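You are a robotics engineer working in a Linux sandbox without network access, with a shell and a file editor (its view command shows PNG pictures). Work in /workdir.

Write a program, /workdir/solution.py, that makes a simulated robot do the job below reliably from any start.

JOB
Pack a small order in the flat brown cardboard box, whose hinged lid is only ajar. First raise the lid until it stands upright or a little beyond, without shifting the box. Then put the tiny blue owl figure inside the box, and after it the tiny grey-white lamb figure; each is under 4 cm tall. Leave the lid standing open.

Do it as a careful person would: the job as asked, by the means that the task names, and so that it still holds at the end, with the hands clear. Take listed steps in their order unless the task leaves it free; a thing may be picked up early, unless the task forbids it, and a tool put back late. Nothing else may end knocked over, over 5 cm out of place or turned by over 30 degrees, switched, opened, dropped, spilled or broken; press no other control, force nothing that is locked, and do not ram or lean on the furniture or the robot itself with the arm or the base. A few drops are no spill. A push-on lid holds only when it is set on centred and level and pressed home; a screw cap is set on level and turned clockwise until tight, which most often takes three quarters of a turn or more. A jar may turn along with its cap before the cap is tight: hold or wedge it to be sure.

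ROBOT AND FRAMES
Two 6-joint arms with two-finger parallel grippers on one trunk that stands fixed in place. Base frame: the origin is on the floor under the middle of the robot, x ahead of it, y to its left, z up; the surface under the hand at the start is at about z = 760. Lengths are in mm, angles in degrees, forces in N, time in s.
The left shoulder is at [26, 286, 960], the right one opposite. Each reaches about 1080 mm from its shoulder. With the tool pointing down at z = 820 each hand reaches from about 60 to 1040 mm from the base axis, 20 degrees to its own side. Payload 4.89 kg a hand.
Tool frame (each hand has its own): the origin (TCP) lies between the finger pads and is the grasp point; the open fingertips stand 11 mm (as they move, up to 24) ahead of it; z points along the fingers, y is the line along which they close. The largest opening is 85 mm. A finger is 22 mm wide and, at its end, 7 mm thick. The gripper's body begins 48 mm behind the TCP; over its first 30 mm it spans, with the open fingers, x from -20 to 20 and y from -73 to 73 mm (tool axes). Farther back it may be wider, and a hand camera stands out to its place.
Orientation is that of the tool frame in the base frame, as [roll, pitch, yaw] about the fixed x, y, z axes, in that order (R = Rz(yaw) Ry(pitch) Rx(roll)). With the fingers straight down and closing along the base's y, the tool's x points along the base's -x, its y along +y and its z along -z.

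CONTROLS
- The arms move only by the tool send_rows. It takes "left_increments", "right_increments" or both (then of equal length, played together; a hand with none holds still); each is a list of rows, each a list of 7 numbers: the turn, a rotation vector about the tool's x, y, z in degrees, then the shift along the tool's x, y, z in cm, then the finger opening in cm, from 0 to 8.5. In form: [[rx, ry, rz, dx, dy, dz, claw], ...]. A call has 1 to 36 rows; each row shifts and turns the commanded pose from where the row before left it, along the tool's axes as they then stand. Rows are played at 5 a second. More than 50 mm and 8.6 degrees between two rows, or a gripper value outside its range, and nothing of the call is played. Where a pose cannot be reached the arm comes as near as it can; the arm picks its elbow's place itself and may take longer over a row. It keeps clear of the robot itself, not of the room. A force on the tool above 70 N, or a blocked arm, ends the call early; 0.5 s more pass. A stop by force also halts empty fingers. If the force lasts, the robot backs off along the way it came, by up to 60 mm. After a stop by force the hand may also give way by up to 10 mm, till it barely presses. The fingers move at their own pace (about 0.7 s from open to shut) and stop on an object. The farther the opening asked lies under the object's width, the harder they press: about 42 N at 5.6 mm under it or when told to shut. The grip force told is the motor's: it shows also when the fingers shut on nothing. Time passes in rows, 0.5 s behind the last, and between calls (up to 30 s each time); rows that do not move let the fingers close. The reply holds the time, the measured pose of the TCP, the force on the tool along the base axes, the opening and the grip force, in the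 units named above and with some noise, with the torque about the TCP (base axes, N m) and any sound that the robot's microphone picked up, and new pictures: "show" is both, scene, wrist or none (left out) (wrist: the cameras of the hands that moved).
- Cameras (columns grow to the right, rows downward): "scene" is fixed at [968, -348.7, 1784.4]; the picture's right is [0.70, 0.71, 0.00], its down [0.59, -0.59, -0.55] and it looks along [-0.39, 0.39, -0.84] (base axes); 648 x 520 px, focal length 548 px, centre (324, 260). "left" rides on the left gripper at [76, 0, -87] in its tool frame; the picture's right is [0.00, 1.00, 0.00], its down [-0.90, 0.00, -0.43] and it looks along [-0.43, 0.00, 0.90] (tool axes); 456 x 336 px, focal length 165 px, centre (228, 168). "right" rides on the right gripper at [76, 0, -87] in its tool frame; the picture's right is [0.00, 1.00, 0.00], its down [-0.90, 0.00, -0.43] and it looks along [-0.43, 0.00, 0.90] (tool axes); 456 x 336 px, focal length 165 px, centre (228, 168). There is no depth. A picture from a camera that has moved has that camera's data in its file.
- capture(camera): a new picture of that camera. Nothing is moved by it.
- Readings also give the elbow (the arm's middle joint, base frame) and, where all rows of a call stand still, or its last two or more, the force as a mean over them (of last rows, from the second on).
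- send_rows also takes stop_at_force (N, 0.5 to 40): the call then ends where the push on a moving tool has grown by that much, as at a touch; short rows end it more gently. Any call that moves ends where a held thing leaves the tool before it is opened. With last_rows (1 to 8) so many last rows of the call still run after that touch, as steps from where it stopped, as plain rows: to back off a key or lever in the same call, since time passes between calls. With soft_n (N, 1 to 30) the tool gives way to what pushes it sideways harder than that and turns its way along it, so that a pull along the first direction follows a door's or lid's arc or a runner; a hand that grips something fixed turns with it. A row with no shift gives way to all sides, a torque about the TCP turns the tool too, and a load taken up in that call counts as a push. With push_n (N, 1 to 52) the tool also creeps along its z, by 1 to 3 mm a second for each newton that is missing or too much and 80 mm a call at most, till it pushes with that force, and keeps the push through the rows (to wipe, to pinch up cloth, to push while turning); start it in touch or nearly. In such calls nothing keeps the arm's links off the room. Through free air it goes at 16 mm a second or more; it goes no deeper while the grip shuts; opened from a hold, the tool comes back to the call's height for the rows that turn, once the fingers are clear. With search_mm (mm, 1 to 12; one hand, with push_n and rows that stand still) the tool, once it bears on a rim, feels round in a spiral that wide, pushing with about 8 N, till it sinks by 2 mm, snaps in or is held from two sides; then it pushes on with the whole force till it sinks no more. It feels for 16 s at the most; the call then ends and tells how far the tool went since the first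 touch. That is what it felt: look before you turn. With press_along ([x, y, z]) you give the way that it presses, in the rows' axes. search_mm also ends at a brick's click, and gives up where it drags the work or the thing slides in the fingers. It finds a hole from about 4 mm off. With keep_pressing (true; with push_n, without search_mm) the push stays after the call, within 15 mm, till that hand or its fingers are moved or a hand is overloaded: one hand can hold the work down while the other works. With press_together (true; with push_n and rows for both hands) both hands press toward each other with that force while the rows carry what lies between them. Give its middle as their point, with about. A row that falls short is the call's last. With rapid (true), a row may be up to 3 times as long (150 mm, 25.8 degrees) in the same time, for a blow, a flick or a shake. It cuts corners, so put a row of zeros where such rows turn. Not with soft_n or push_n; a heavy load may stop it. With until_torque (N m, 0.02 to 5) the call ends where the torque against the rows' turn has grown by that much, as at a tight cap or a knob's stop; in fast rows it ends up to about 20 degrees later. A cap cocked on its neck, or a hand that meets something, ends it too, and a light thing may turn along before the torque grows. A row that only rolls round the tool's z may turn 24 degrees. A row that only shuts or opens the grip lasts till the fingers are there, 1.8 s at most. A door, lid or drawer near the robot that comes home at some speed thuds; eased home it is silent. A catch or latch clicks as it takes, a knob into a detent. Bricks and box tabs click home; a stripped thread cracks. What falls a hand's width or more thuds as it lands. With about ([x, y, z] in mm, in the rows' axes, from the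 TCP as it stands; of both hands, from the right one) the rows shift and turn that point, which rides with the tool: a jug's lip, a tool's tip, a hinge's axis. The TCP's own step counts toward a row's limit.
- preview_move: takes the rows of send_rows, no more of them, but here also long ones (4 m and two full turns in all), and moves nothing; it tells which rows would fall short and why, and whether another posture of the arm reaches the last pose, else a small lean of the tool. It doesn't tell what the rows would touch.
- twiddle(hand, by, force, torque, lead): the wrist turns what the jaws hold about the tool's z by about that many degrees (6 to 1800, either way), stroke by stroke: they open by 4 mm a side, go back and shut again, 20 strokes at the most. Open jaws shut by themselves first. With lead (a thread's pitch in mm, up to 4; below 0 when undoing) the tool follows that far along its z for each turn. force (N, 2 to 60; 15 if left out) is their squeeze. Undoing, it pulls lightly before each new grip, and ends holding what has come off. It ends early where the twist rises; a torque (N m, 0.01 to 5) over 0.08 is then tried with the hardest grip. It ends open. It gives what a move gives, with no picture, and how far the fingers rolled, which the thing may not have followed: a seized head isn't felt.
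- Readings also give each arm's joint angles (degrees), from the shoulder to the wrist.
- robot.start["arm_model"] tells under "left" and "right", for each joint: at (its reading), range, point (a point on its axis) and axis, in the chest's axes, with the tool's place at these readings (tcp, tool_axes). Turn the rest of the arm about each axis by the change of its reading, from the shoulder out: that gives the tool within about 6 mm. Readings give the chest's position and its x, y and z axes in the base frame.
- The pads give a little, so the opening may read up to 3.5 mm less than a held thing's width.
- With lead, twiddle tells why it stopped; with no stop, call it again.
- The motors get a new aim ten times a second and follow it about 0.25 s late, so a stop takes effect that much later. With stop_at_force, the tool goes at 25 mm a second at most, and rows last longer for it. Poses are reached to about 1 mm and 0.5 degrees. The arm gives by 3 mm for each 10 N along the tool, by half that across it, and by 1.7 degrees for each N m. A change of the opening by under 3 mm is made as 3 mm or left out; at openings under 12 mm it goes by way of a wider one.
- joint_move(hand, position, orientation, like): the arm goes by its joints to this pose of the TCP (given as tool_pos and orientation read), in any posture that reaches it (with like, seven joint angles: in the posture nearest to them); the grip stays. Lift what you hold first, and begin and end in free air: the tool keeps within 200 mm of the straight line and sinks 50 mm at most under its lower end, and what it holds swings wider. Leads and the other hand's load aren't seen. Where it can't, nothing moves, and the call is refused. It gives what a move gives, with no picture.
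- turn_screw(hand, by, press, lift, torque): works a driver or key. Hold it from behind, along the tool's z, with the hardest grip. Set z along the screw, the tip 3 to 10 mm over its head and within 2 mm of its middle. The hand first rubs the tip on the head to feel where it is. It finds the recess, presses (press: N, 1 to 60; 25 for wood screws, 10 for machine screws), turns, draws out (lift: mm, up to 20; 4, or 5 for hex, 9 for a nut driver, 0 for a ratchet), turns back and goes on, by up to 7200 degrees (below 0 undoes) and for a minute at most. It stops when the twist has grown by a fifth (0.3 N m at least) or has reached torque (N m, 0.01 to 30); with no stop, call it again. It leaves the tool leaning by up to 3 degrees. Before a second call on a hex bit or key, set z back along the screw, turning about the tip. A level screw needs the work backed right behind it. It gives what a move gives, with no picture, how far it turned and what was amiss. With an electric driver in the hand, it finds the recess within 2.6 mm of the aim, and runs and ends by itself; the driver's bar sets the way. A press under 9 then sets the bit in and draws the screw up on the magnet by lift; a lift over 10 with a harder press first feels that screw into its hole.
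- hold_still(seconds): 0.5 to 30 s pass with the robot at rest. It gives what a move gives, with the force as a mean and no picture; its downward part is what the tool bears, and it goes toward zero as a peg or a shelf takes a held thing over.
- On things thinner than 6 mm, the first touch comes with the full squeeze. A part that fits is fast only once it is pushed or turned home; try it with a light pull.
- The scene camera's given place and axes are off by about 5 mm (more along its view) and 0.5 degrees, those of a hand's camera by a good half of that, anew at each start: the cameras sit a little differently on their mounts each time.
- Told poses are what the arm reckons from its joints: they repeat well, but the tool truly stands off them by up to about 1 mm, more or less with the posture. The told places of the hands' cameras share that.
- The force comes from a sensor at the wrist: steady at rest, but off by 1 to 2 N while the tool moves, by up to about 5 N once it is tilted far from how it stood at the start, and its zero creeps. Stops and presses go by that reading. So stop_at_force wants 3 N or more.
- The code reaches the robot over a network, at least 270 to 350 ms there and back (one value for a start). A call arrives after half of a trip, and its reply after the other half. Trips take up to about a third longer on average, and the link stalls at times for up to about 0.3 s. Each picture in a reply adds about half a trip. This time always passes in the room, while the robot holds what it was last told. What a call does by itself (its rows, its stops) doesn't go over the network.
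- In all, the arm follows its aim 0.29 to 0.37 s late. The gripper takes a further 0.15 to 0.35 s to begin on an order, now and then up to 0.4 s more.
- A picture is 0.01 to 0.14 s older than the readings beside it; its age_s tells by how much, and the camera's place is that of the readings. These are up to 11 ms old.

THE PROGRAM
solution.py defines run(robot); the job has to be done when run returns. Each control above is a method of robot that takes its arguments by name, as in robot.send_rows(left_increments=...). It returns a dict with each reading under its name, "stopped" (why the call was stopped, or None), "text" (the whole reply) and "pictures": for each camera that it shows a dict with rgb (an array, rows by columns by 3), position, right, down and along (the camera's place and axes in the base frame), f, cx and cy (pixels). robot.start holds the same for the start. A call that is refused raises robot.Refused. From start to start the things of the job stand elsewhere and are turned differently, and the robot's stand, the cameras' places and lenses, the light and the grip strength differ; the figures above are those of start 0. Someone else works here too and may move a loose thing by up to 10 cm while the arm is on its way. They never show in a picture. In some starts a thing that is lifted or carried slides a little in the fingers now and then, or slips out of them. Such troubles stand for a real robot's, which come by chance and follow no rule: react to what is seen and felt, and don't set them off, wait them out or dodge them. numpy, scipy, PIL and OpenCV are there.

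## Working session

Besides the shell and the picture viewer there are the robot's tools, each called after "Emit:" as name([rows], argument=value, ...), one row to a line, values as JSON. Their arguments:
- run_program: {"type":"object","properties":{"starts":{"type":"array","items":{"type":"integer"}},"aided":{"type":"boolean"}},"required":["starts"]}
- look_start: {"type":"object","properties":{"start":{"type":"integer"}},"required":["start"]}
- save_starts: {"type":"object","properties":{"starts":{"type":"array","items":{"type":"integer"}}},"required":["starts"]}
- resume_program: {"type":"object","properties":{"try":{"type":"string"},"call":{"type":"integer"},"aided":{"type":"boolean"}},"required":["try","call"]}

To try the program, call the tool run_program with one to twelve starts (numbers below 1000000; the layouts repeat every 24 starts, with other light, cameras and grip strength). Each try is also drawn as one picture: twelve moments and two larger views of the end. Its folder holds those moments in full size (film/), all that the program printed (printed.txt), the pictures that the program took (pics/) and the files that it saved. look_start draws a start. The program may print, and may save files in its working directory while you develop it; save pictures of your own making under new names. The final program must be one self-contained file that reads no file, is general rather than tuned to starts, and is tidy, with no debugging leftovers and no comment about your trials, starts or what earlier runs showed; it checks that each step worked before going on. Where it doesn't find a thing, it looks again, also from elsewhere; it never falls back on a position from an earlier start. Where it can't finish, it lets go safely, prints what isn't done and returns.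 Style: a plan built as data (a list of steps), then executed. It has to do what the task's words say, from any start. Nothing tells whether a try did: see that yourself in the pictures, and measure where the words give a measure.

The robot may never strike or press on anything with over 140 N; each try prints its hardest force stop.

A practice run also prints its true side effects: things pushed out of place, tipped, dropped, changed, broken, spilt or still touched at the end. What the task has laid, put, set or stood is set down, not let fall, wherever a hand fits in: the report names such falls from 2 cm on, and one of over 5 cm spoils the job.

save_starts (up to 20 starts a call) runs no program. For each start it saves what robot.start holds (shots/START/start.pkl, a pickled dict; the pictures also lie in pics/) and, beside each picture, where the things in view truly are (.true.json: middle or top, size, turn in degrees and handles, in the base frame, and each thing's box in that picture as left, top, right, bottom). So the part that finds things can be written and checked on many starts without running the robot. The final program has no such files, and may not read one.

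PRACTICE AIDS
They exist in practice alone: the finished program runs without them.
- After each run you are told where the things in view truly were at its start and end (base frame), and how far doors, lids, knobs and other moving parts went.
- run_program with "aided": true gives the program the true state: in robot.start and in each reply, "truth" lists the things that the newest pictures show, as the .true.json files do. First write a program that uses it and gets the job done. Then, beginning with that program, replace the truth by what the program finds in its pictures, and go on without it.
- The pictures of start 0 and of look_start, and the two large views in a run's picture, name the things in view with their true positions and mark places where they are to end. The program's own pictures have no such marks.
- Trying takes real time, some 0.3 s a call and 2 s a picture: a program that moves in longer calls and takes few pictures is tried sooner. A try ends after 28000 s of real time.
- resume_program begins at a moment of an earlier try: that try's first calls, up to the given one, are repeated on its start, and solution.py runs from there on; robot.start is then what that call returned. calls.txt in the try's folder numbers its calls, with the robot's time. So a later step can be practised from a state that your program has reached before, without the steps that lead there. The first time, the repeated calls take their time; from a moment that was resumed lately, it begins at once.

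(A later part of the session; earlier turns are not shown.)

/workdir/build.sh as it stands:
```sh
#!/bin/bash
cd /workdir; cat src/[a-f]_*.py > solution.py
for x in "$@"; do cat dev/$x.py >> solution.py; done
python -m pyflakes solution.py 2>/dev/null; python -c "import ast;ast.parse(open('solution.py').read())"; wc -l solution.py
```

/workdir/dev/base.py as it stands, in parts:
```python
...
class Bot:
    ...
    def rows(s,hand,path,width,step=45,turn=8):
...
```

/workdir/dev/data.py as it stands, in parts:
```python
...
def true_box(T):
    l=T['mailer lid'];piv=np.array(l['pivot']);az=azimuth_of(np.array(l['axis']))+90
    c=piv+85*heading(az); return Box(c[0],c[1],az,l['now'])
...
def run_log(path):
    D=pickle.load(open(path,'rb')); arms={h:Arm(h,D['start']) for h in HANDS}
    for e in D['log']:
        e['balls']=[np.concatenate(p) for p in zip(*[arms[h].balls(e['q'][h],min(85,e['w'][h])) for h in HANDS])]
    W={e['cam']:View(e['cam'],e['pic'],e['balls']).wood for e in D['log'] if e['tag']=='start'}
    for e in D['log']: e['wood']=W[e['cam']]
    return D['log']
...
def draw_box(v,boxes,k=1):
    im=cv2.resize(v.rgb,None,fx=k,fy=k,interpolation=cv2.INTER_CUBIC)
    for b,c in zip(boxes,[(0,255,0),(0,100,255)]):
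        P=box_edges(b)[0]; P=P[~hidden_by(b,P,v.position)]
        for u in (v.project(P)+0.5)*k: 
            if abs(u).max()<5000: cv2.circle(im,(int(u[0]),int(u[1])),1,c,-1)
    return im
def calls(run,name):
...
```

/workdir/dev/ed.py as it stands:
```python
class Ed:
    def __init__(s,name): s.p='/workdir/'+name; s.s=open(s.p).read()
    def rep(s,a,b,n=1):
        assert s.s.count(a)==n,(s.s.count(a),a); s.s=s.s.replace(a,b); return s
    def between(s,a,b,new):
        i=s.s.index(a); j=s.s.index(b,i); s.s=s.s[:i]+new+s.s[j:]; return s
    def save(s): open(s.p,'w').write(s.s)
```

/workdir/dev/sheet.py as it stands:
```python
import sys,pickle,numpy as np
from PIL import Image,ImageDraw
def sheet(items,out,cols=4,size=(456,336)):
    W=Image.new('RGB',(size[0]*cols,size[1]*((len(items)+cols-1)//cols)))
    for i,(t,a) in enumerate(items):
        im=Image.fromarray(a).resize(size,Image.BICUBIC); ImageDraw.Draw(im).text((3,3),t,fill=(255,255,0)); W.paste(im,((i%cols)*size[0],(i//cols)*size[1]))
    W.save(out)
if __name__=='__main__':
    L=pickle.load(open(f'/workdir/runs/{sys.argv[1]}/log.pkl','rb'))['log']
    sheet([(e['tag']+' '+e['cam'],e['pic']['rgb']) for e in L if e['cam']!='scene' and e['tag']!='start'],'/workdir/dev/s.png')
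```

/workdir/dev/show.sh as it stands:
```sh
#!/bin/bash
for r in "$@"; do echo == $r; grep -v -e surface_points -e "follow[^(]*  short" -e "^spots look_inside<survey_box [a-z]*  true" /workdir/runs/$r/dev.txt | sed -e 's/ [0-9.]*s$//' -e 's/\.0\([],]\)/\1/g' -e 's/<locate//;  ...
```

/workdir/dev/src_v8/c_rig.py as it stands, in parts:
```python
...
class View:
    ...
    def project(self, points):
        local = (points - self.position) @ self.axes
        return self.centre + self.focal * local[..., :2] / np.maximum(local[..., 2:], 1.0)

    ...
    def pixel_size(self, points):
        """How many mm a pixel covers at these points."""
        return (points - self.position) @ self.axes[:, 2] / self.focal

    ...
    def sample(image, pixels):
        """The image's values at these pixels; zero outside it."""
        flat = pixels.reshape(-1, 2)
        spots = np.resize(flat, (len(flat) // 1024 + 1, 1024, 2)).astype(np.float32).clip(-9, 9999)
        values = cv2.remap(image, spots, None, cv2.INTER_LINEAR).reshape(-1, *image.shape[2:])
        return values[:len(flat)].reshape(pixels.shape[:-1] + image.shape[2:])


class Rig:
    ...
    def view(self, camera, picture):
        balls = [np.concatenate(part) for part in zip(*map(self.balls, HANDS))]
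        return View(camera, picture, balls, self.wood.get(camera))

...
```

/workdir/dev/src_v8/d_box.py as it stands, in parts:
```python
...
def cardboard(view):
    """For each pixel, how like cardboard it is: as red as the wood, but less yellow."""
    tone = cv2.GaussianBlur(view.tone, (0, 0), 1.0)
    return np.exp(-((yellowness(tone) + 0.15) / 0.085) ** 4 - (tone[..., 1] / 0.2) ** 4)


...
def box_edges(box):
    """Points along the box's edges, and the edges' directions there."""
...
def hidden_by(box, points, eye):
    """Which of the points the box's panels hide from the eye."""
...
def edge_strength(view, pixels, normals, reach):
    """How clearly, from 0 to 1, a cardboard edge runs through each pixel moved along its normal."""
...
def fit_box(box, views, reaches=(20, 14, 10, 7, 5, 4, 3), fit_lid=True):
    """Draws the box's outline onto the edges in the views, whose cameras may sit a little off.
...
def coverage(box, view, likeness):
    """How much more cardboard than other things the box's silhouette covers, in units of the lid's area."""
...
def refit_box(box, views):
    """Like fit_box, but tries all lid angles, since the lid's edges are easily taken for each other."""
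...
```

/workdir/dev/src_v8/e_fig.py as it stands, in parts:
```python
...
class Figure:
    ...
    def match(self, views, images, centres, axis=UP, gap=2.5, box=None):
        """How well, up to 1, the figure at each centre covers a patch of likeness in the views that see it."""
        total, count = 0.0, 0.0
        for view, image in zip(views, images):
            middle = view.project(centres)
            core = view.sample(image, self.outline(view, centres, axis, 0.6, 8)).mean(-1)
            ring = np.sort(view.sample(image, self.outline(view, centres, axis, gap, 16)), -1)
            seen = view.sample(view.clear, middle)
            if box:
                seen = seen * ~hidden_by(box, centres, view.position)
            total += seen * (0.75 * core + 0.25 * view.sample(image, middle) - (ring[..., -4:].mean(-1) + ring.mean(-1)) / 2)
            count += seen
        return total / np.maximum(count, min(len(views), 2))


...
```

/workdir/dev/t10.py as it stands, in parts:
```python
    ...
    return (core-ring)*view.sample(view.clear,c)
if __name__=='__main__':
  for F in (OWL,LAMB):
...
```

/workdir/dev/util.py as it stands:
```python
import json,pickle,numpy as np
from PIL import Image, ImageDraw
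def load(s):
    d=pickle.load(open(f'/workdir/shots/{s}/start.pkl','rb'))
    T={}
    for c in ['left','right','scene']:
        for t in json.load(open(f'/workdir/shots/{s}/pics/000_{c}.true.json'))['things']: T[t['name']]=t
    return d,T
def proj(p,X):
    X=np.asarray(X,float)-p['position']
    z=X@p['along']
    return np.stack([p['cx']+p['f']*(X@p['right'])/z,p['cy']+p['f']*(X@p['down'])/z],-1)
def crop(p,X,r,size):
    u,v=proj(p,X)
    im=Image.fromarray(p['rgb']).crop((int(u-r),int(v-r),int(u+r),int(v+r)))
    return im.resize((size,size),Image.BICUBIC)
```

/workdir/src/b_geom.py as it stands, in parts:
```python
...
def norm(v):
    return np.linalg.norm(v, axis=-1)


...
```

```bash
cd /workdir; python - <<'E'
import sys; sys.path.insert(0,'dev')
from ed import Ed
e=Ed('src/e_fig.py')
e.rep('''            total += seen * (0.75 * core + 0.25 * view.sample(image, middle) - (ring[..., -4:].mean(-1) + ring.mean(-1)) / 2)
''','''            spill = (ring[..., -4:].mean(-1) + ring.mean(-1)) / 2
            total += seen * (0.75 * core + 0.25 * view.sample(image, middle) - spill)
''')
e.save()
E
./build.sh logger
```

```text
1347 solution.py
```

Emit:
run_program(starts=[34,35,36,39,40,41], aided=true)

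```text
start 34: the program ran to its end; ended at 261 s after 108 calls; force stops 0; side effects: none; picture: runs/009_start34/film.png
truly, at the start (base frame, mm): mailer lid middle [368.0, 103.0, 857.0], turned to 23.6 degrees (shut 0.0, open 115.0); owl figure middle [869.0, 82.0, 777.0], turned -148.0 degrees; lamb figure middle [908.0, -49.0, 779.0], turned 64.0 degrees; flamingo pencil pouch flap middle [640.0, 222.0, 773.0], turned to -0.0 degrees (shut 0.0, open 40.0); flamingo pencil pouch zip slider middle [696.0, 319.0, 785.0], slid to 0.0 (shut 0.0, open 209.0); mailer box middle [369.0, 105.0, 790.0], turned -27.0 degrees; square highlighter middle [681.0, 351.0, 767.0], turned 87.0 degrees; toy brick box middle [659.0, 398.0, 775.0], turned -170.0 degrees; square highlighter middle [691.0, 338.0, 767.0], turned 88.0 degrees; wrapped leopard purse middle [702.0, 288.0, 772.0], turned -90.0 degrees
truly, at the end (base frame, mm): mailer lid middle [415.0, 195.0, 914.0], turned to 100.9 degrees (shut 0.0, open 115.0); owl figure middle [336.0, 93.0, 780.0], turned 128.0 degrees; mailer box top [369.0, 105.0, 762.0], turned -27.0 degrees; lamb figure middle [427.0, 85.0, 782.0], turned 128.0 degrees; flamingo pencil pouch flap middle [640.0, 222.0, 773.0], turned to -0.0 degrees (shut 0.0, open 40.0); flamingo pencil pouch zip slider middle [696.0, 319.0, 785.0], slid to 0.0 (shut 0.0, open 209.0); mailer box middle [369.0, 105.0, 790.0], turned -27.0 degrees; square highlighter middle [681.0, 351.0, 767.0], turned 87.0 degrees; toy brick box middle [659.0, 398.0, 775.0], turned -170.0 degrees; square highlighter middle [691.0, 338.0, 767.0], turned 88.0 degrees; wrapped leopard purse middle [702.0, 288.0, 772.0], turned -90.0 degrees
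truly, parts that move: mailer lid turns from 0 (shut) to 115 (open) degrees: 23.6 at the start, 23.6 to 100.9 on the way, 100.9 at the end; flamingo pencil pouch flap turns from 0 (shut) to 40 (open) degrees: -0 at the start, -0 to -0 on the way, -0 at the end; flamingo pencil pouch zip slider slides from 0 (shut) to 209 (open) mm: 0 at the start, 0 to 0 on the way, 0 at the end; mesh zip pouch flap turns from 0 (shut) to 40 (open) degrees: -0 at the start, -0 to -0 on the way, -0 at the end; postal scale tare button slides from 0 (shut) to 2 (open) mm: -0 at the start, -0 to -0 on the way, -0 at the end; small spray bottle trigger turns from 0 (shut) to 20 (open) degrees: -0 at the start, -0 to -0 on the way, -0 at the end; mesh zip pouch zip slider slides from 0 (shut) to 181 (open) mm: 0 at the start, 0 to 0 on the way, 0 at the end; start key slides from 0 (shut) to 2 (open) mm: -0 at the start, -0 to -0 on the way, -0 at the end
The order is packed.

start 35: the program ran to its end; ended at 267 s after 108 calls; force stops 0; side effects: none; picture: runs/009_start35/film.png
truly, at the start (base frame, mm): mailer lid middle [433.0, -133.0, 857.0], turned to 23.6 degrees (shut 0.0, open 115.0); owl figure middle [869.0, -18.0, 777.0], turned -148.0 degrees; lamb figure middle [996.0, -30.0, 779.0], turned -49.0 degrees; flamingo pencil pouch flap middle [640.0, 122.0, 773.0], turned to -0.0 degrees (shut 0.0, open 40.0); flamingo pencil pouch zip slider middle [696.0, 219.0, 785.0], slid to 0.0 (shut 0.0, open 209.0); wrapped leopard purse middle [702.0, 188.0, 772.0], turned -90.0 degrees; square highlighter middle [691.0, 238.0, 767.0], turned 88.0 degrees; square highlighter middle [681.0, 250.0, 767.0], turned 87.0 degrees; gem painting kit middle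 [717.0, 60.0, 770.0], turned -90.0 degrees; toy brick box middle [659.0, 298.0, 775.0], turned -170.0 degrees; highlighter cap middle [726.0, 248.0, 769.0], turned 87.0 degrees; highlighter cap middle [739.0, 235.0, 769.0], turned 88.0 degrees; beaded pen middle [781.0, 120.0, 773.0], turned -108.0 degrees; satin pouch middle [761.0, 80.0, 762.0], turned -90.0 degrees
truly, at the end (base frame, mm): mailer lid middle [463.0, -33.0, 914.0], turned to 101.6 degrees (shut 0.0, open 115.0); owl figure middle [408.0, -128.0, 780.0], turned -82.0 degrees; mailer box top [434.0, -131.0, 762.0], turned -16.0 degrees; lamb figure middle [494.0, -140.0, 782.0], turned -4.0 degrees; flamingo pencil pouch flap middle [640.0, 122.0, 773.0], turned to -0.0 degrees (shut 0.0, open 40.0); flamingo pencil pouch zip slider middle [696.0, 219.0, 785.0], slid to 0.0 (shut 0.0, open 209.0); wrapped leopard purse middle [702.0, 188.0, 772.0], turned -90.0 degrees; square highlighter middle [691.0, 238.0, 767.0], turned 88.0 degrees; square highlighter middle [681.0, 250.0, 767.0], turned 87.0 degrees; gem painting kit middle [717.0, 60.0, 770.0], turned -90.0 degrees; toy brick box middle [659.0, 298.0, 775.0], turned -170.0 degrees; highlighter cap middle [726.0, 248.0, 769.0], turned 87.0 degrees; highlighter cap middle [739.0, 235.0, 769.0], turned 88.0 degrees; beaded pen middle [781.0, 120.0, 773.0], turned -108.0 degrees; satin pouch middle [761.0, 80.0, 762.0], turned -90.0 degrees
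truly, parts that move: mailer lid turns from 0 (shut) to 115 (open) degrees: 23.6 at the start, 23.6 to 101.6 on the way, 101.6 at the end; flamingo pencil pouch flap turns from 0 (shut) to 40 (open) degrees: -0 at the start, -0 to -0 on the way, -0 at the end; flamingo pencil pouch zip slider slides from 0 (shut) to 209 (open) mm: 0 at the start, 0 to 0 on the way, 0 at the end; mesh zip pouch zip slider slides from 0 (shut) to 181 (open) mm: 0 at the start, 0 to 0 on the way, 0 at the end; mesh zip pouch flap turns from 0 (shut) to 40 (open) degrees: -0 at the start, -0 to -0 on the way, -0 at the end; postal scale tare button slides from 0 (shut) to 2 (open) mm: -0 at the start, -0 to -0 on the way, -0 at the end; small spray bottle trigger turns from 0 (shut) to 20 (open) degrees: -0 at the start, -0 to -0 on the way, -0 at the end; start key slides from 0 (shut) to 2 (open) mm: -0 at the start, -0 to -0 on the way, -0 at the end
The order is packed.

start 36: the program ran to its end; ended at 236 s after 107 calls; force stops 0; side effects: none; picture: runs/009_start36/film.png
truly, at the start (base frame, mm): mailer lid middle [393.0, -6.0, 857.0], turned to 23.6 degrees (shut 0.0, open 115.0); owl figure middle [869.0, 32.0, 777.0], turned -148.0 degrees; lamb figure middle [866.0, -52.0, 779.0], turned -13.0 degrees; flamingo pencil pouch flap middle [640.0, 172.0, 773.0], turned to -0.0 degrees (shut 0.0, open 40.0); mailer box middle [392.0, -4.0, 790.0], turned 41.0 degrees; postal scale middle [610.0, -410.0, 769.0], turned -90.0 degrees
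truly, at the end (base frame, mm): mailer lid middle [326.0, 73.0, 914.0], turned to 101.3 degrees (shut 0.0, open 115.0); owl figure middle [424.0, 9.0, 780.0], turned -43.0 degrees; mailer box top [392.0, -4.0, 762.0], turned 41.0 degrees; lamb figure middle [386.0, -35.0, 782.0], turned -40.0 degrees; flamingo pencil pouch flap middle [640.0, 172.0, 773.0], turned to -0.0 degrees (shut 0.0, open 40.0); mailer box middle [392.0, -4.0, 790.0], turned 41.0 degrees; postal scale middle [610.0, -410.0, 769.0], turned -90.0 degrees
truly, parts that move: mailer lid turns from 0 (shut) to 115 (open) degrees: 23.6 at the start, 23.6 to 101.3 on the way, 101.3 at the end; flamingo pencil pouch flap turns from 0 (shut) to 40 (open) degrees: -0 at the start, -0 to -0 on the way, -0 at the end; mesh zip pouch flap turns from 0 (shut) to 40 (open) degrees: -0 at the start, -0 to -0 on the way, -0 at the end; mesh zip pouch zip slider slides from 0 (shut) to 181 (open) mm: 0 at the start, 0 to 0 on the way, -0 at the end; postal scale tare button slides from 0 (shut) to 2 (open) mm: -0 at the start, -0 to -0 on the way, -0 at the end; small spray bottle trigger turns from 0 (shut) to 20 (open) degrees: -0 at the start, -0 to -0 on the way, -0 at the end; start key slides from 0 (shut) to 2 (open) mm: -0 at the start, -0 to -0 on the way, -0 at the end; flamingo pencil pouch zip slider slides from 0 (shut) to 209 (open) mm: 0 at the start, 0 to 0 on the way, 0 at the end
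The order is packed.

start 39: the program ran to its end; ended at 420 s after 185 calls; force stops 0; side effects: none; picture: runs/009_start39/film.png
truly, at the start (base frame, mm): mailer lid middle [420.0, 9.0, 857.0], turned to 23.6 degrees (shut 0.0, open 115.0); owl figure middle [869.0, 32.0, 777.0], turned -148.0 degrees; lamb figure middle [903.0, -30.0, 779.0], turned -38.0 degrees; postal scale middle [610.0, -410.0, 769.0], turned -90.0 degrees; mailer box middle [422.0, 10.0, 790.0], turned -65.0 degrees; postal scale tare button middle [524.0, -465.0, 779.0], slid to -0.0 (shut 0.0, open 2.0); flamingo pencil pouch flap middle [640.0, 172.0, 773.0], turned to -0.0 degrees (shut 0.0, open 40.0)
truly, at the end (base frame, mm): mailer lid middle [516.0, 55.0, 913.0], turned to 103.1 degrees (shut 0.0, open 115.0); owl figure middle [409.0, 35.0, 780.0], turned -74.0 degrees; mailer box top [422.0, 10.0, 762.0], turned -65.0 degrees; lamb figure middle [448.0, -18.0, 782.0], turned -34.0 degrees; postal scale middle [610.0, -410.0, 769.0], turned -90.0 degrees; mailer box middle [422.0, 10.0, 790.0], turned -65.0 degrees; postal scale tare button middle [524.0, -465.0, 779.0], slid to -0.0 (shut 0.0, open 2.0); flamingo pencil pouch flap middle [640.0, 172.0, 773.0], turned to -0.0 degrees (shut 0.0, open 40.0)
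truly, parts that move: mailer lid turns from 0 (shut) to 115 (open) degrees: 23.6 at the start, 23.6 to 103.1 on the way, 103.1 at the end; postal scale tare button slides from 0 (shut) to 2 (open) mm: -0 at the start, -0 to -0 on the way, -0 at the end; flamingo pencil pouch flap turns from 0 (shut) to 40 (open) degrees: -0 at the start, -0 to -0 on the way, -0 at the end; flamingo pencil pouch zip slider slides from 0 (shut) to 209 (open) mm: 0 at the start, 0 to 0 on the way, 0 at the end; mesh zip pouch flap turns from 0 (shut) to 40 (open) degrees: -0 at the start, -0 to -0 on the way, -0 at the end; mesh zip pouch zip slider slides from 0 (shut) to 181 (open) mm: 0 at the start, 0 to 0 on the way, 0 at the end; small spray bottle trigger turns from 0 (shut) to 20 (open) degrees: -0 at the start, -0 to -0 on the way, -0 at the end; curing lamp tray slides from 0 (shut) to 115 (open) mm: 0 at the start, 0 to 0 on the way, 0 at the end
The order is packed.

start 40: the program ran to its end; ended at 244 s after 107 calls; force stops 0; side effects: none; picture: runs/009_start40/film.png
truly, at the start (base frame, mm): mailer lid middle [327.0, 22.0, 857.0], turned to 23.6 degrees (shut 0.0, open 115.0); owl figure middle [869.0, 82.0, 777.0], turned -148.0 degrees; mailer box top [326.0, 23.0, 762.0], turned 43.0 degrees; lamb figure middle [990.0, -30.0, 779.0], turned -120.0 degrees; postal scale middle [610.0, -360.0, 769.0], turned -90.0 degrees; flamingo pencil pouch flap middle [640.0, 222.0, 773.0], turned to -0.0 degrees (shut 0.0, open 40.0); postal scale tare button middle [524.0, -415.0, 779.0], slid to -0.0 (shut 0.0, open 2.0); gem painting kit middle [717.0, 160.0, 770.0], turned -90.0 degrees; wrapped leopard purse middle [702.0, 288.0, 772.0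], turned -90.0 degrees; square highlighter middle [691.0, 338.0, 767.0], turned 88.0 degrees; square highlighter middle [681.0, 350.0, 767.0], turned 87.0 degrees; filled resin mould middle [805.0, -300.0, 766.0], turned -90.0 degrees; toy brick box middle [659.0, 398.0, 775.0], turned -170.0 degrees; satin pouch middle [761.0, 180.0, 762.0], turned -90.0 degrees; mailer box middle [326.0, 23.0, 790.0], turned 43.0 degrees; beaded pen middle [781.0, 220.0, 773.0], turned -108.0 degrees
truly, at the end (base frame, mm): mailer lid middle [257.0, 96.0, 914.0], turned to 100.7 degrees (shut 0.0, open 115.0); owl figure middle [357.0, 39.0, 780.0], turned -47.0 degrees; mailer box top [326.0, 23.0, 762.0], turned 43.0 degrees; lamb figure middle [285.0, -10.0, 782.0], turned 32.0 degrees; postal scale middle [610.0, -360.0, 769.0], turned -90.0 degrees; flamingo pencil pouch flap middle [640.0, 222.0, 773.0], turned to -0.0 degrees (shut 0.0, open 40.0); postal scale tare button middle [524.0, -415.0, 779.0], slid to -0.0 (shut 0.0, open 2.0); gem painting kit middle [717.0, 160.0, 770.0], turned -90.0 degrees; wrapped leopard purse middle [702.0, 288.0, 772.0], turned -90.0 degrees; square highlighter middle [691.0, 338.0, 767.0], turned 88.0 degrees; square highlighter middle [681.0, 350.0, 767.0], turned 87.0 degrees; filled resin mould middle [805.0, -300.0, 766.0], turned -90.0 degrees; toy brick box middle [659.0, 398.0, 775.0], turned -170.0 degrees; mailer box middle [326.0, 23.0, 790.0], turned 43.0 degrees; satin pouch middle [761.0, 180.0, 762.0], turned -90.0 degrees
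truly, parts that move: mailer lid turns from 0 (shut) to 115 (open) degrees: 23.6 at the start, 23.6 to 100.7 on the way, 100.7 at the end; flamingo pencil pouch flap turns from 0 (shut) to 40 (open) degrees: -0 at the start, -0 to -0 on the way, -0 at the end; postal scale tare button slides from 0 (shut) to 2 (open) mm: -0 at the start, -0 to -0 on the way, -0 at the end; mesh zip pouch flap turns from 0 (shut) to 40 (open) degrees: -0 at the start, -0 to -0 on the way, -0 at the end; mesh zip pouch zip slider slides from 0 (shut) to 181 (open) mm: 0 at the start, 0 to 0 on the way, -0 at the end; small spray bottle trigger turns from 0 (shut) to 20 (open) degrees: -0 at the start, -0 to -0 on the way, -0 at the end; start key slides from 0 (shut) to 2 (open) mm: -0 at the start, -0 to -0 on the way, -0 at the end; curing lamp tray slides from 0 (shut) to 115 (open) mm: 0 at the start, 0 to 0 on the way, 0 at the end
The order is packed.

start 41: the program ran to its end; ended at 246 s after 113 calls; force stops 0; side effects: none; picture: runs/009_start41/film.png
truly, at the start (base frame, mm): mailer lid middle [418.0, -77.0, 857.0], turned to 23.6 degrees (shut 0.0, open 115.0); owl figure middle [869.0, 32.0, 777.0], turned -148.0 degrees; lamb figure middle [886.0, -83.0, 779.0], turned 23.0 degrees; postal scale middle [610.0, -410.0, 769.0], turned -90.0 degrees; postal scale tare button middle [524.0, -465.0, 779.0], slid to -0.0 (shut 0.0, open 2.0); bead cup middle [590.0, -610.0, 803.0], turned -90.0 degrees; filled resin mould middle [805.0, -350.0, 766.0], turned -90.0 degrees; filled resin mould middle [805.0, -435.0, 766.0], turned -90.0 degrees
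truly, at the end (base frame, mm): mailer lid middle [384.0, 19.0, 914.0], turned to 100.2 degrees (shut 0.0, open 115.0); owl figure middle [450.0, -76.0, 780.0], turned 3.0 degrees; mailer box top [417.0, -75.0, 762.0], turned 20.0 degrees; lamb figure middle [399.0, -106.0, 782.0], turned -26.0 degrees; postal scale middle [610.0, -410.0, 769.0], turned -90.0 degrees; postal scale tare button middle [524.0, -465.0, 779.0], slid to -0.0 (shut 0.0, open 2.0); bead cup middle [590.0, -610.0, 803.0], turned -90.0 degrees; filled resin mould middle [805.0, -350.0, 766.0], turned -90.0 degrees; filled resin mould middle [805.0, -435.0, 766.0], turned -90.0 degrees
truly, parts that move: mailer lid turns from 0 (shut) to 115 (open) degrees: 23.6 at the start, 23.6 to 100.2 on the way, 100.2 at the end; postal scale tare button slides from 0 (shut) to 2 (open) mm: -0 at the start, -0 to -0 on the way, -0 at the end; mesh zip pouch zip slider slides from 0 (shut) to 181 (open) mm: 0 at the start, 0 to 0 on the way, 0 at the end; mesh zip pouch flap turns from 0 (shut) to 40 (open) degrees: -0 at the start, -0 to -0 on the way, -0 at the end; flamingo pencil pouch flap turns from 0 (shut) to 40 (open) degrees: -0 at the start, -0 to -0 on the way, -0 at the end; flamingo pencil pouch zip slider slides from 0 (shut) to 209 (open) mm: 0 at the start, 0 to 0 on the way, 0 at the end; small spray bottle trigger turns from 0 (shut) to 20 (open) degrees: -0 at the start, -0 to -0 on the way, -0 at the end; start key slides from 0 (shut) to 2 (open) mm: -0 at the start, -0 to -0 on the way, -0 at the end
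Trouble while trying to raise the lid: no hand reaches the lid's tab
The order is packed.
```

```bash
cd /workdir; dev/show.sh 009_start39 009_start41; cat runs/009_start39/printed.txt
```

```text
== 009_start39
refit_box find_box<find_box [425.6, 12.3, 205.3, 23.4] sup 0.58 err [3.3, 2.9, -0.2, -0.2]
refit_box survey_box [429.3, 10.6, 205.3, 22.8] sup 0.60 err [7, 1.2, -0.2, -0.8]
shut left 0.0
fit_box confirm_box<raise_lid [421.6, 8.1, 205.1, 22.8] sup 0.50 err [-0.7, -1.3, -0.4, -0.8] shift 8.4
refit_box survey_box [427.7, 8.2, 205.8, 102.4] sup 0.59 err [5.4, -2.2, 0.2, -0.6]
spots guesses owl 0.77@[872, 46, 790] 0.44@[864, 110, 778] 0.35@[792, 142, 768] true [869, 32, 777] tilt 0
spots locate owl 0.77@[868, 30, 778] 0.49@[776, 226, 768] 0.48@[784, 126, 768] true [869, 32, 777] tilt 0
fit_figure locate owl [870.2, 31.2, 782.9] axis [0, 0, 1] 0.67 true [869, 32, 777] tilt 0
examine locate [870.2, 31.2, 776.5] score 0.67 level 760.0 n 2213
placing left tilt 15 az -30.0 [867.9, 32.5, 791] -> ([404, 29, 793], 45, 15.0)
fit_figure pick owl [863.5, 32.4, 776.5] axis [0, 0, 1] 0.89 true [869, 32, 777] tilt 0
shut left 18.5
placing left tilt 15 az -30.0 [861.3, 33.7, 791] -> ([404, 29, 793], 45, 15.0)
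fit_box confirm_box<carry [422.7, 5.3, 205.1, 102.4] sup 0.60 err [0.4, -5.1, -0.4, -0.6] shift 7.0
follow carry STOP short [-0.3, -0.1, 15.2] w 18.5
refit_box survey_box [425.8, 6.7, 205.7, 102.3] sup 0.64 err [3.5, -3.7, 0.1, -0.8]
spots look_inside owl 0.86@[407, 31, 790] true [409, 35, 780] tilt 0
spots look_inside lamb 0.30@[401, 31, 768] true [903, -30, 779] tilt 0
spots guesses lamb 1.00@[988, -318, 768] 0.96@[948, -382, 790] 0.78@[900, -34, 768] true [903, -30, 779] tilt 0
spots locate lamb 0.47@[788, -130, 790] 0.45@[960, -422, 790] 0.45@[960, -366, 790] true [903, -30, 779] tilt 0
fit_figure locate lamb [785.2, -114.1, 767.1] axis [0.3, 1, 0] 0.16 true [903, -30, 779] tilt 0
examine locate [785.2, -114.1, 765.7] score 0.00 level 760.0 n 832
spots locate lamb 0.41@[952, -418, 790] 0.40@[828, -454, 768] 0.39@[960, -358, 778] true [903, -30, 779] tilt 0
fit_figure locate lamb [954.3, -367.6, 795.2] axis [0, 1, 0] 0.21 true [903, -30, 779] tilt 0
examine locate [954.3, -367.6, 795] score 0.21 level 760.1 n 6436
spots guesses lamb 1.01@[988, -306, 778] 0.97@[948, -382, 790] 0.95@[604, 98, 790] true [903, -30, 779] tilt 0
spots locate lamb 0.43@[968, -426, 768] 0.43@[832, -418, 768] 0.42@[964, -366, 768] true [903, -30, 779] tilt 0
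spots locate lamb 0.45@[780, -446, 768] 0.43@[816, -462, 778] 0.43@[968, -414, 768] true [903, -30, 779] tilt 0
fit_figure locate lamb [780.7, -444.6, 765.4] axis [0.9, 0.5, 0] 0.10 true [903, -30, 779] tilt 0
examine locate [780.7, -444.6, 763.7] score 0.00 level 760.0 n 1455
spots locate lamb 0.50@[712, 22, 790] 0.39@[716, 250, 790] 0.36@[800, 238, 790] true [903, -30, 779] tilt 0
fit_figure locate lamb [710.6, 28.4, 790.9] axis [0, 0, 1] 0.20 true [903, -30, 779] tilt 0
examine locate [710.6, 28.4, 786.1] score 0.00 level 761.0 n 1961
spots locate lamb 1.15@[900, -26, 790] 0.40@[720, 6, 778] 0.39@[752, 174, 768] true [903, -30, 779] tilt 0
fit_figure locate lamb [903.7, -30.1, 784.8] axis [0, 0, 1] 0.93 true [903, -30, 779] tilt 0
examine locate [903.7, -30.1, 778.9] score 0.93 level 760.0 n 1278
placing right tilt 25 az 70.0 [902.2, -34, 791.4] -> ([447, -20, 793], 75, 25.0)
fit_figure pick lamb [903.5, -29.1, 778.9] axis [0, 0, 1] 0.92 true [903, -30, 779] tilt 0
shut right 20.4
placing right tilt 25 az 70.0 [902.1, -33.1, 791.4] -> ([447, -20, 793], 75, 25.0)
fit_box confirm_box<carry [424.3, 10.7, 206, 102.3] sup 0.28 err [2, 0.3, 0.5, -0.8] shift 5.0
follow carry STOP short [1, -0.4, 16.1] w 20.4
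refit_box survey_box [427.9, 12, 206, 101.4] sup 0.63 err [5.6, 1.7, 0.5, -1.7]
spots look_inside owl 0.71@[412, 38, 778] true [409, 35, 780] tilt 0
spots look_inside lamb 0.95@[444, -14, 790] 0.40@[400, 35, 768] true [448, -18, 782] tilt 0
cpu 75
== 009_start41
refit_box find_box<find_box [414, -74, 288.9, 23] sup 0.52 err [-2.9, 0.9, -0.9, -0.6]
refit_box survey_box [412.3, -74.8, 289.9, 2.9] sup 0.71 err [-4.6, 0.1, -0, -20.7]
refit_box survey_box [415.1, -77.6, 289.4, 22.5] sup 0.67 err [-1.8, -2.7, -0.4, -1.1]
shut right 0.0
fit_box confirm_box<raise_lid [415.6, -72.1, 289.2, 22.5] sup 0.33 err [-1.3, 2.8, -0.7, -1.1] shift 6.1
refit_box survey_box [419.9, -77.7, 289.8, 100.7] sup 0.77 err [3, -2.8, -0, 0.6]
spots guesses owl 0.76@[864, 10, 768] 0.59@[860, 94, 778] 0.33@[824, 62, 778] true [869, 32, 777] tilt 0
spots locate owl 0.77@[868, 34, 768] 0.44@[784, 130, 768] 0.39@[848, 94, 778] true [869, 32, 777] tilt 0
fit_figure locate owl [867.9, 33.6, 777.1] axis [0, 0, 1] 0.70 true [869, 32, 777] tilt 0
examine locate [867.9, 33.6, 776] score 0.70 level 760.0 n 2027
placing left tilt 15 az 0.0 [865.3, 33.6, 791] -> ([454, -78, 793], 150, 15.0)
fit_figure pick owl [866.9, 29.7, 776] axis [0, 0, 1] 0.86 true [869, 32, 777] tilt 0
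shut left 16.6
placing left tilt 15 az 0.0 [864.3, 29.7, 791] -> ([454, -78, 793], 150, 15.0)
fit_box confirm_box<carry [415.8, -74.6, 289.5, 100.7] sup 0.63 err [-1.1, 0.4, -0.3, 0.6] shift 5.8
follow carry STOP short [0.5, 0.1, 15.6] w 16.6
refit_box survey_box [417.3, -76.3, 289.2, 101.4] sup 0.73 err [0.4, -1.4, -0.7, 1.3]
spots look_inside owl 0.93@[450, -71, 778] true [450, -76, 780] tilt 0
spots look_inside lamb 0.30@[441, -81, 778] true [886, -83, 779] tilt 0
spots guesses lamb 1.01@[884, -106, 778] 0.96@[992, -350, 768] 0.96@[992, -326, 790] true [886, -83, 779] tilt 0
spots locate lamb 1.20@[888, -82, 768] 0.57@[940, 26, 790] 0.43@[1028, 90, 778] true [886, -83, 779] tilt 0
fit_figure locate lamb [882.5, -86, 780.6] axis [0, 0, 1] 0.89 true [886, -83, 779] tilt 0
examine locate [882.5, -86, 782.5] score 0.89 level 760.0 n 1015
placing right tilt 15 az -40.0 [880.6, -84.3, 791] -> ([399, -113, 793], -90, 7.0)
fit_figure pick lamb [887.1, -88.2, 782.5] axis [0, 0, 1] 0.80 true [886, -83, 779] tilt 0
shut right 20.5
placing right tilt 15 az -40.0 [885.2, -86.6, 791] -> ([399, -113, 793], -90, 7.0)
fit_box confirm_box<carry [417.1, -76.6, 289.8, 101.4] sup 0.78 err [0.2, -1.7, -0.1, 1.3] shift 1.5
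follow carry STOP short [0.7, 0.2, 16.2] w 20.5
refit_box survey_box [421.9, -83.2, 289.8, 101.6] sup 0.76 err [4.9, -8.2, -0.1, 1.4]
spots look_inside owl 0.78@[449, -80, 778] true [450, -76, 780] tilt 0
spots look_inside lamb 0.94@[401, -113, 790] 0.35@[447, -90, 778] true [399, -106, 782] tilt 0
cpu 33
The order is packed.
```

```bash
cd /workdir; cat dev/data.py; cat dev/t17.py
```

```text
import sys,time,pickle,glob,re,os; sys.path.insert(0,'/workdir/dev')
from util import load
from sheet import sheet
for _f in sorted(glob.glob('/workdir/src/[a-e]_*.py')): exec(compile(open(_f).read(),_f,'exec'))
def true_box(T):
    l=T['mailer lid'];piv=np.array(l['pivot']);az=azimuth_of(np.array(l['axis']))+90
    c=piv+85*heading(az); return Box(c[0],c[1],az,l['now'])
class FakeRobot:
    def __init__(s,start): s.start=start
def start_views(s):
    d,T=load(s); rig=Rig(FakeRobot(d)); return rig.first_views,T
def run_log(path):
    D=pickle.load(open(path,'rb')); arms={h:Arm(h,D['start']) for h in HANDS}
    for e in D['log']:
        e['balls']=[np.concatenate(p) for p in zip(*[arms[h].balls(e['q'][h],min(85,e['w'][h])) for h in HANDS])]
    W={e['cam']:View(e['cam'],e['pic'],e['balls']).wood for e in D['log'] if e['tag']=='start'}
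    for e in D['log']: e['wood']=W[e['cam']]
    return D['log']
def view(e):
    if 'view' not in e: e['view']=View(e['cam'],e['pic'],e['balls'],e['wood'])
    return e['view']
LOGS=sorted(glob.glob('/workdir/runs/00[45]_*/log.pkl'))
def draw_box(v,boxes,k=1):
    im=cv2.resize(v.rgb,None,fx=k,fy=k,interpolation=cv2.INTER_CUBIC)
    for b,c in zip(boxes,[(0,255,0),(0,100,255)]):
        P=box_edges(b)[0]; P=P[~hidden_by(b,P,v.position)]
        for u in (v.project(P)+0.5)*k: 
            if abs(u).max()<5000: cv2.circle(im,(int(u[0]),int(u[1])),1,c,-1)
    return im
def calls(run,name):
    path=f'/workdir/runs/{run}/log.pkl'; L=run_log(path); C=pickle.load(open(path,'rb'))['calls']; out=[]
    def de(a):
        if isinstance(a,tuple) and a and a[0]=='views': return [view(L[i]) if isinstance(i,int) else view(next(e for e in L if e['tag']=='start' and e['cam']==i)) for i in a[1]]
        if isinstance(a,tuple) and a and a[0]=='box': return Box(*a[1:])
        if isinstance(a,str) and a in('owl','lamb'): return {'owl':OWL,'lamb':LAMB}[a]
        return a
    for n,who,args in C:
        if n==name:
            idx=[i for a in args if isinstance(a,tuple) and a and a[0]=='views' for i in a[1] if isinstance(i,int)]
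            out.append((who,[de(a) for a in args],L[idx[-1]]['T'] if idx else L[0]['T']))
    return out
def crop(v,X,r=40,n=160,img=None):
    u=v.project(X); st=np.linspace(-r,r,n)/v.pixel_size(X); px=u+np.stack(np.meshgrid(st,st),-1)
    im=cv2.remap(v.rgb if img is None else img,px.astype(np.float32),None,cv2.INTER_CUBIC)
    return im if im.ndim==3 else np.dstack([np.clip(im*255,0,255).astype(np.uint8)]*3)
from data import *
np.set_printoptions(precision=1,suppress=True,linewidth=200)
E=[]
for r in ('007_start31','007_start14','007_start3','008_start4','008_start9','008_start13'):
    out=[]
    for who,(b,vs),T in calls(r,'refit_box'):
        t=true_box(T); t0=time.time(); f,s=refit_box(b,vs); out.append(f'{f.shift_from(t):.0f}/{f.lid-t.lid:.1f}/{s:.2f}')
    print(r,*out,round(time.time()-t0,1))
```

View /workdir/runs/009_start39/film.png

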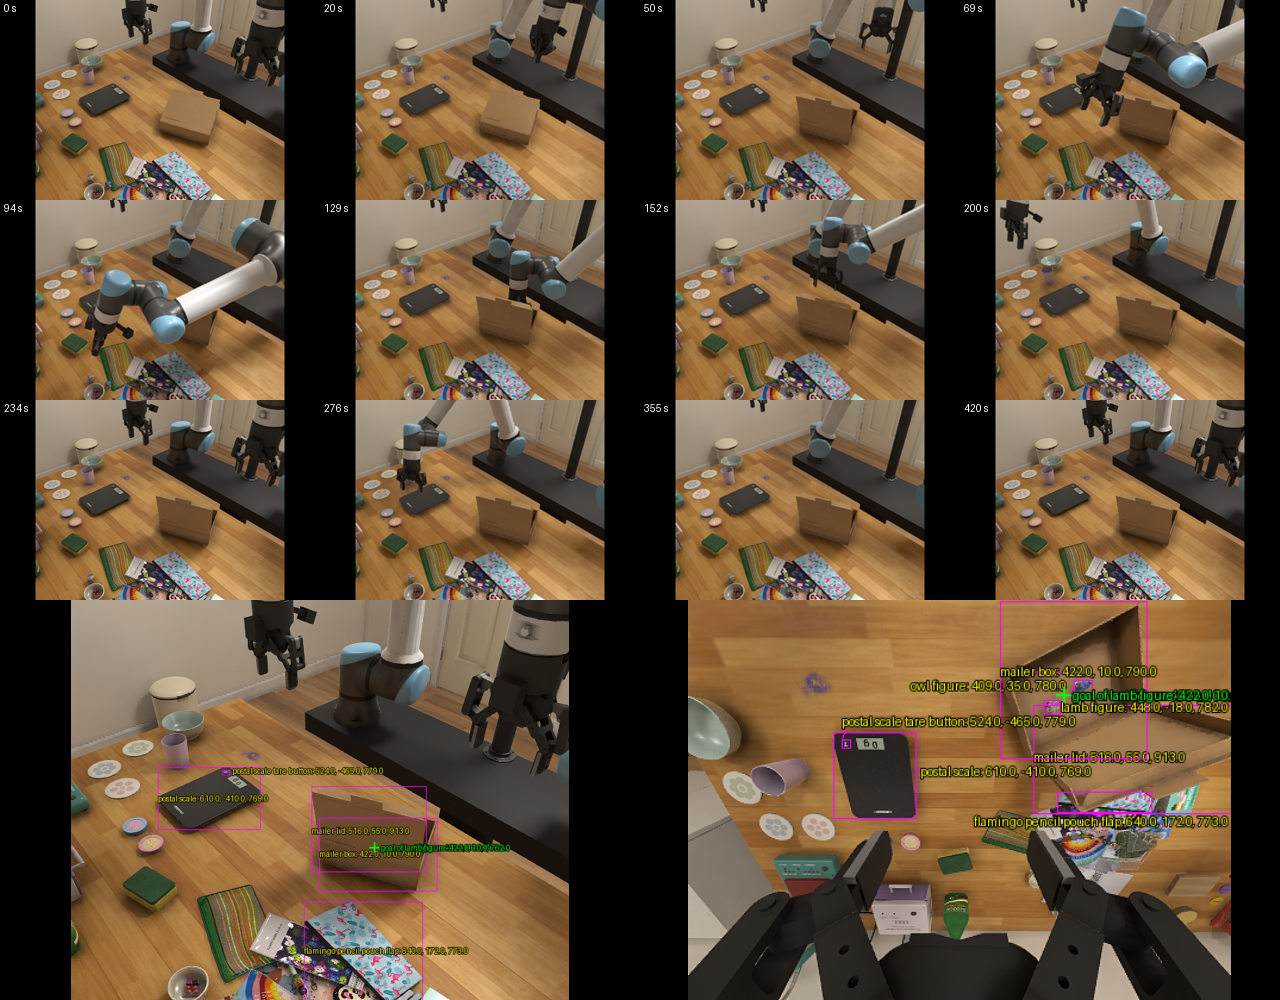

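```bash
cd /workdir/dev; cat > t20.py <<'E'
from data import *
L=run_log('/workdir/runs/009_start39/log.pkl'); v=view([e for e in L if e['tag']=='start' and e['cam']=='scene'][0])
im=v.rgb.copy()
for X in ([988,-318,768],[948,-382,790],[900,-34,768]):
    u=v.project(np.array(X,float)); cv2.circle(im,tuple(np.int32(u)),14,(255,0,0),1)
who,(b,vs),T=calls('009_start41','refit_box')[1]
f,s=refit_box(b,vs); t=true_box(T)
ims=[draw_box(x,[t,f]) for x in vs]
top=np.zeros((520,456*3,3),np.uint8); top[:,:648]=im
L=run_log('/workdir/runs/009_start41/log.pkl'); v=view([e for e in L if e['tag']=='start' and e['cam']=='scene'][0])
top[:,660:660+648]=draw_box(v,[t,f])
cv2.imwrite('s.png',np.vstack([top,np.hstack(ims)])[...,::-1])
images=[cardboard(x) for x in vs]
b0,_=fit_box(b,vs); print(b,b0)
for lid in range(5,50,3):
    g,s=fit_box(replace(b0,lid=lid),vs,(6,4,3)); print(lid,round(g.lid,1),round(s,2),np.round([coverage(g,x,i) for x,i in zip(vs,images)],2))
E
python t20.py
```

```text
Box(x=414.02280984109206, y=-73.99667895048727, facing=288.9437488815099, lid=23.023898000636038) Box(x=413.95754170211586, y=-75.77584206408687, facing=289.43505294647485, lid=22.298412191249867)
5 3.4 0.77 [0.52 0.54 0.61]
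8 4.9 0.71 [0.52 0.55 0.61]
11 7.2 0.63 [0.53 0.56 0.62]
14 15.0 0.6 [0.56 0.58 0.64]
17 15.5 0.66 [0.56 0.58 0.64]
20 21.6 0.67 [0.58 0.6  0.66]
23 22.2 0.67 [0.58 0.61 0.66]
26 23.3 0.68 [0.58 0.61 0.67]
29 28.8 0.55 [0.59 0.61 0.64]
32 29.8 0.56 [0.59 0.61 0.65]
35 34.5 0.49 [0.59 0.61 0.63]
38 37.6 0.49 [0.59 0.61 0.61]
41 41.4 0.49 [0.59 0.61 0.6 ]
44 43.6 0.49 [0.58 0.61 0.6 ]
47 46.1 0.48 [0.58 0.61 0.6 ]
```

View /workdir/dev/s.png

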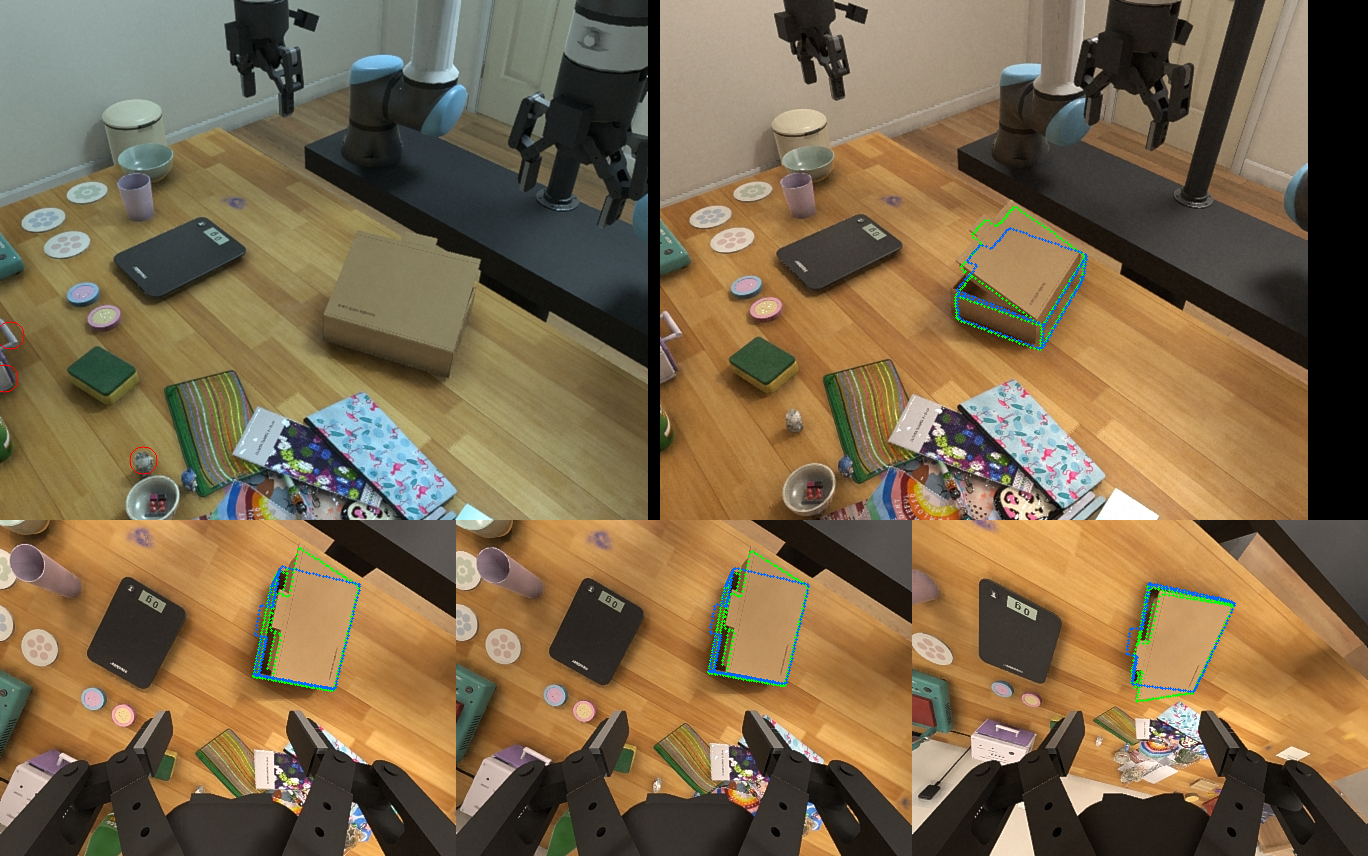

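```bash
cd /workdir/dev; cat > t21.py <<'E'
from data import *
from multiprocessing import Pool
RUNS=[os.path.basename(os.path.dirname(p)) for p in sorted(glob.glob('/workdir/runs/00[789]_*/log.pkl'))]
def job(r):
    out=[]
    for who,(b,vs),T in calls(r,'refit_box'):
        t=true_box(T); b0,_=fit_box(b,vs); images=[cardboard(x) for x in vs]; rows=[]
        for lid in range(5,116,3):
            g,s=fit_box(replace(b0,lid=lid),vs,(6,4,3))
            # unique edge evidence
            P,D=box_edges(g); U=[]
            for v in vs:
                px=v.project(P); al=v.project(P+D)-px; n=al[:,::-1]*[1,-1]/(norm(al)[:,None]+1e-9)
                size=max(np.median(v.pixel_size(P)),0.6)
                off,st,cl=edge_strength(v,px,n,2); use=cl&(norm(al)*size>0.3)&~hidden_by(g,P,v.position)
                st=st[use].max(1); px=px[use]
                mult=np.exp(-(norm(px[:,None]-px)*size/6)**2).sum(1) if len(px) else np.ones(0)
                w=1.5/np.maximum(mult,1.5)
                U.append((np.sum(w*st),np.sum(w)))
            U=np.sum(U,0)
            rows.append((g.lid-t.lid,s,np.mean([coverage(g,x,i) for x,i in zip(vs,images)]),U[0]/len(vs),U[1]/len(vs),g.lid))
        out.append((r,who,np.array(rows)))
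    return out
if __name__=='__main__':
    with Pool(6) as p: R=sum(p.map(job,RUNS),[])
    pickle.dump(R,open('t21.pkl','wb')); print(len(R))
E
nproc; time OMP_NUM_THREADS=1 python t21.py
cat > t22.py <<'E'
import pickle,numpy as np
R=pickle.load(open('t21.pkl','rb'))
M={'s+c':lambda a:a[:,1]+a[:,2],'s+2c':lambda a:a[:,1]+2*a[:,2],'s+3c':lambda a:a[:,1]+3*a[:,2],'s+5c':lambda a:a[:,1]+5*a[:,2],
'um+c':lambda a:a[:,3]/(a[:,4]+3)+a[:,2],'um+2c':lambda a:a[:,3]/(a[:,4]+3)+2*a[:,2],'um+3c':lambda a:a[:,3]/(a[:,4]+3)+3*a[:,2]}
for k in (0,0.2,0.35):
  for w in (0,1,2): M[f'u-{k}+{w}c']=lambda a,k=k,w=w:(a[:,3]-k*a[:,4])/150+w*a[:,2]
for k,f in M.items():
    m=[]
    for r,who,a in R:
        v=f(a); good=abs(a[:,0])<3.5; bad=abs(a[:,0])>6
        m.append(v[good].max()-v[bad].max())
    print(k.ljust(12),np.round(np.sort(m)[:8],3),round(np.median(m),3))
E
python t22.py
```

```text
2
69
s+c          [-0.025  0.032  0.039  0.055  0.058  0.059  0.064  0.065] 0.146
s+2c         [0.039 0.058 0.071 0.075 0.083 0.089 0.089 0.092] 0.218
s+3c         [0.085 0.085 0.088 0.089 0.091 0.095 0.106 0.109] 0.307
s+5c         [0.09  0.093 0.094 0.101 0.113 0.122 0.123 0.131] 0.476
um+c         [0.016 0.035 0.036 0.046 0.05  0.052 0.055 0.078] 0.182
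um+2c        [0.037 0.039 0.051 0.056 0.065 0.073 0.084 0.092] 0.268
um+3c        [0.039 0.051 0.063 0.065 0.081 0.087 0.097 0.107] 0.357
u-0+0c       [0.03  0.032 0.04  0.044 0.05  0.051 0.059 0.059] 0.143
u-0+1c       [0.03  0.049 0.057 0.059 0.074 0.084 0.086 0.09 ] 0.223
u-0+2c       [0.032 0.058 0.06  0.073 0.092 0.099 0.104 0.107] 0.305
u-0.2+0c     [0.027 0.033 0.041 0.045 0.046 0.051 0.052 0.056] 0.143
u-0.2+1c     [0.033 0.05  0.052 0.056 0.057 0.075 0.088 0.089] 0.224
u-0.2+2c     [0.035 0.058 0.059 0.072 0.077 0.09  0.103 0.105] 0.305
u-0.35+0c    [0.013 0.033 0.036 0.038 0.041 0.045 0.046 0.055] 0.144
u-0.35+1c    [0.035 0.036 0.051 0.055 0.057 0.067 0.07  0.086] 0.223
u-0.35+2c    [0.037 0.056 0.06  0.06  0.071 0.088 0.096 0.104] 0.309
real	1m19.664s
user	2m29.968s
sys	0m2.572s
```

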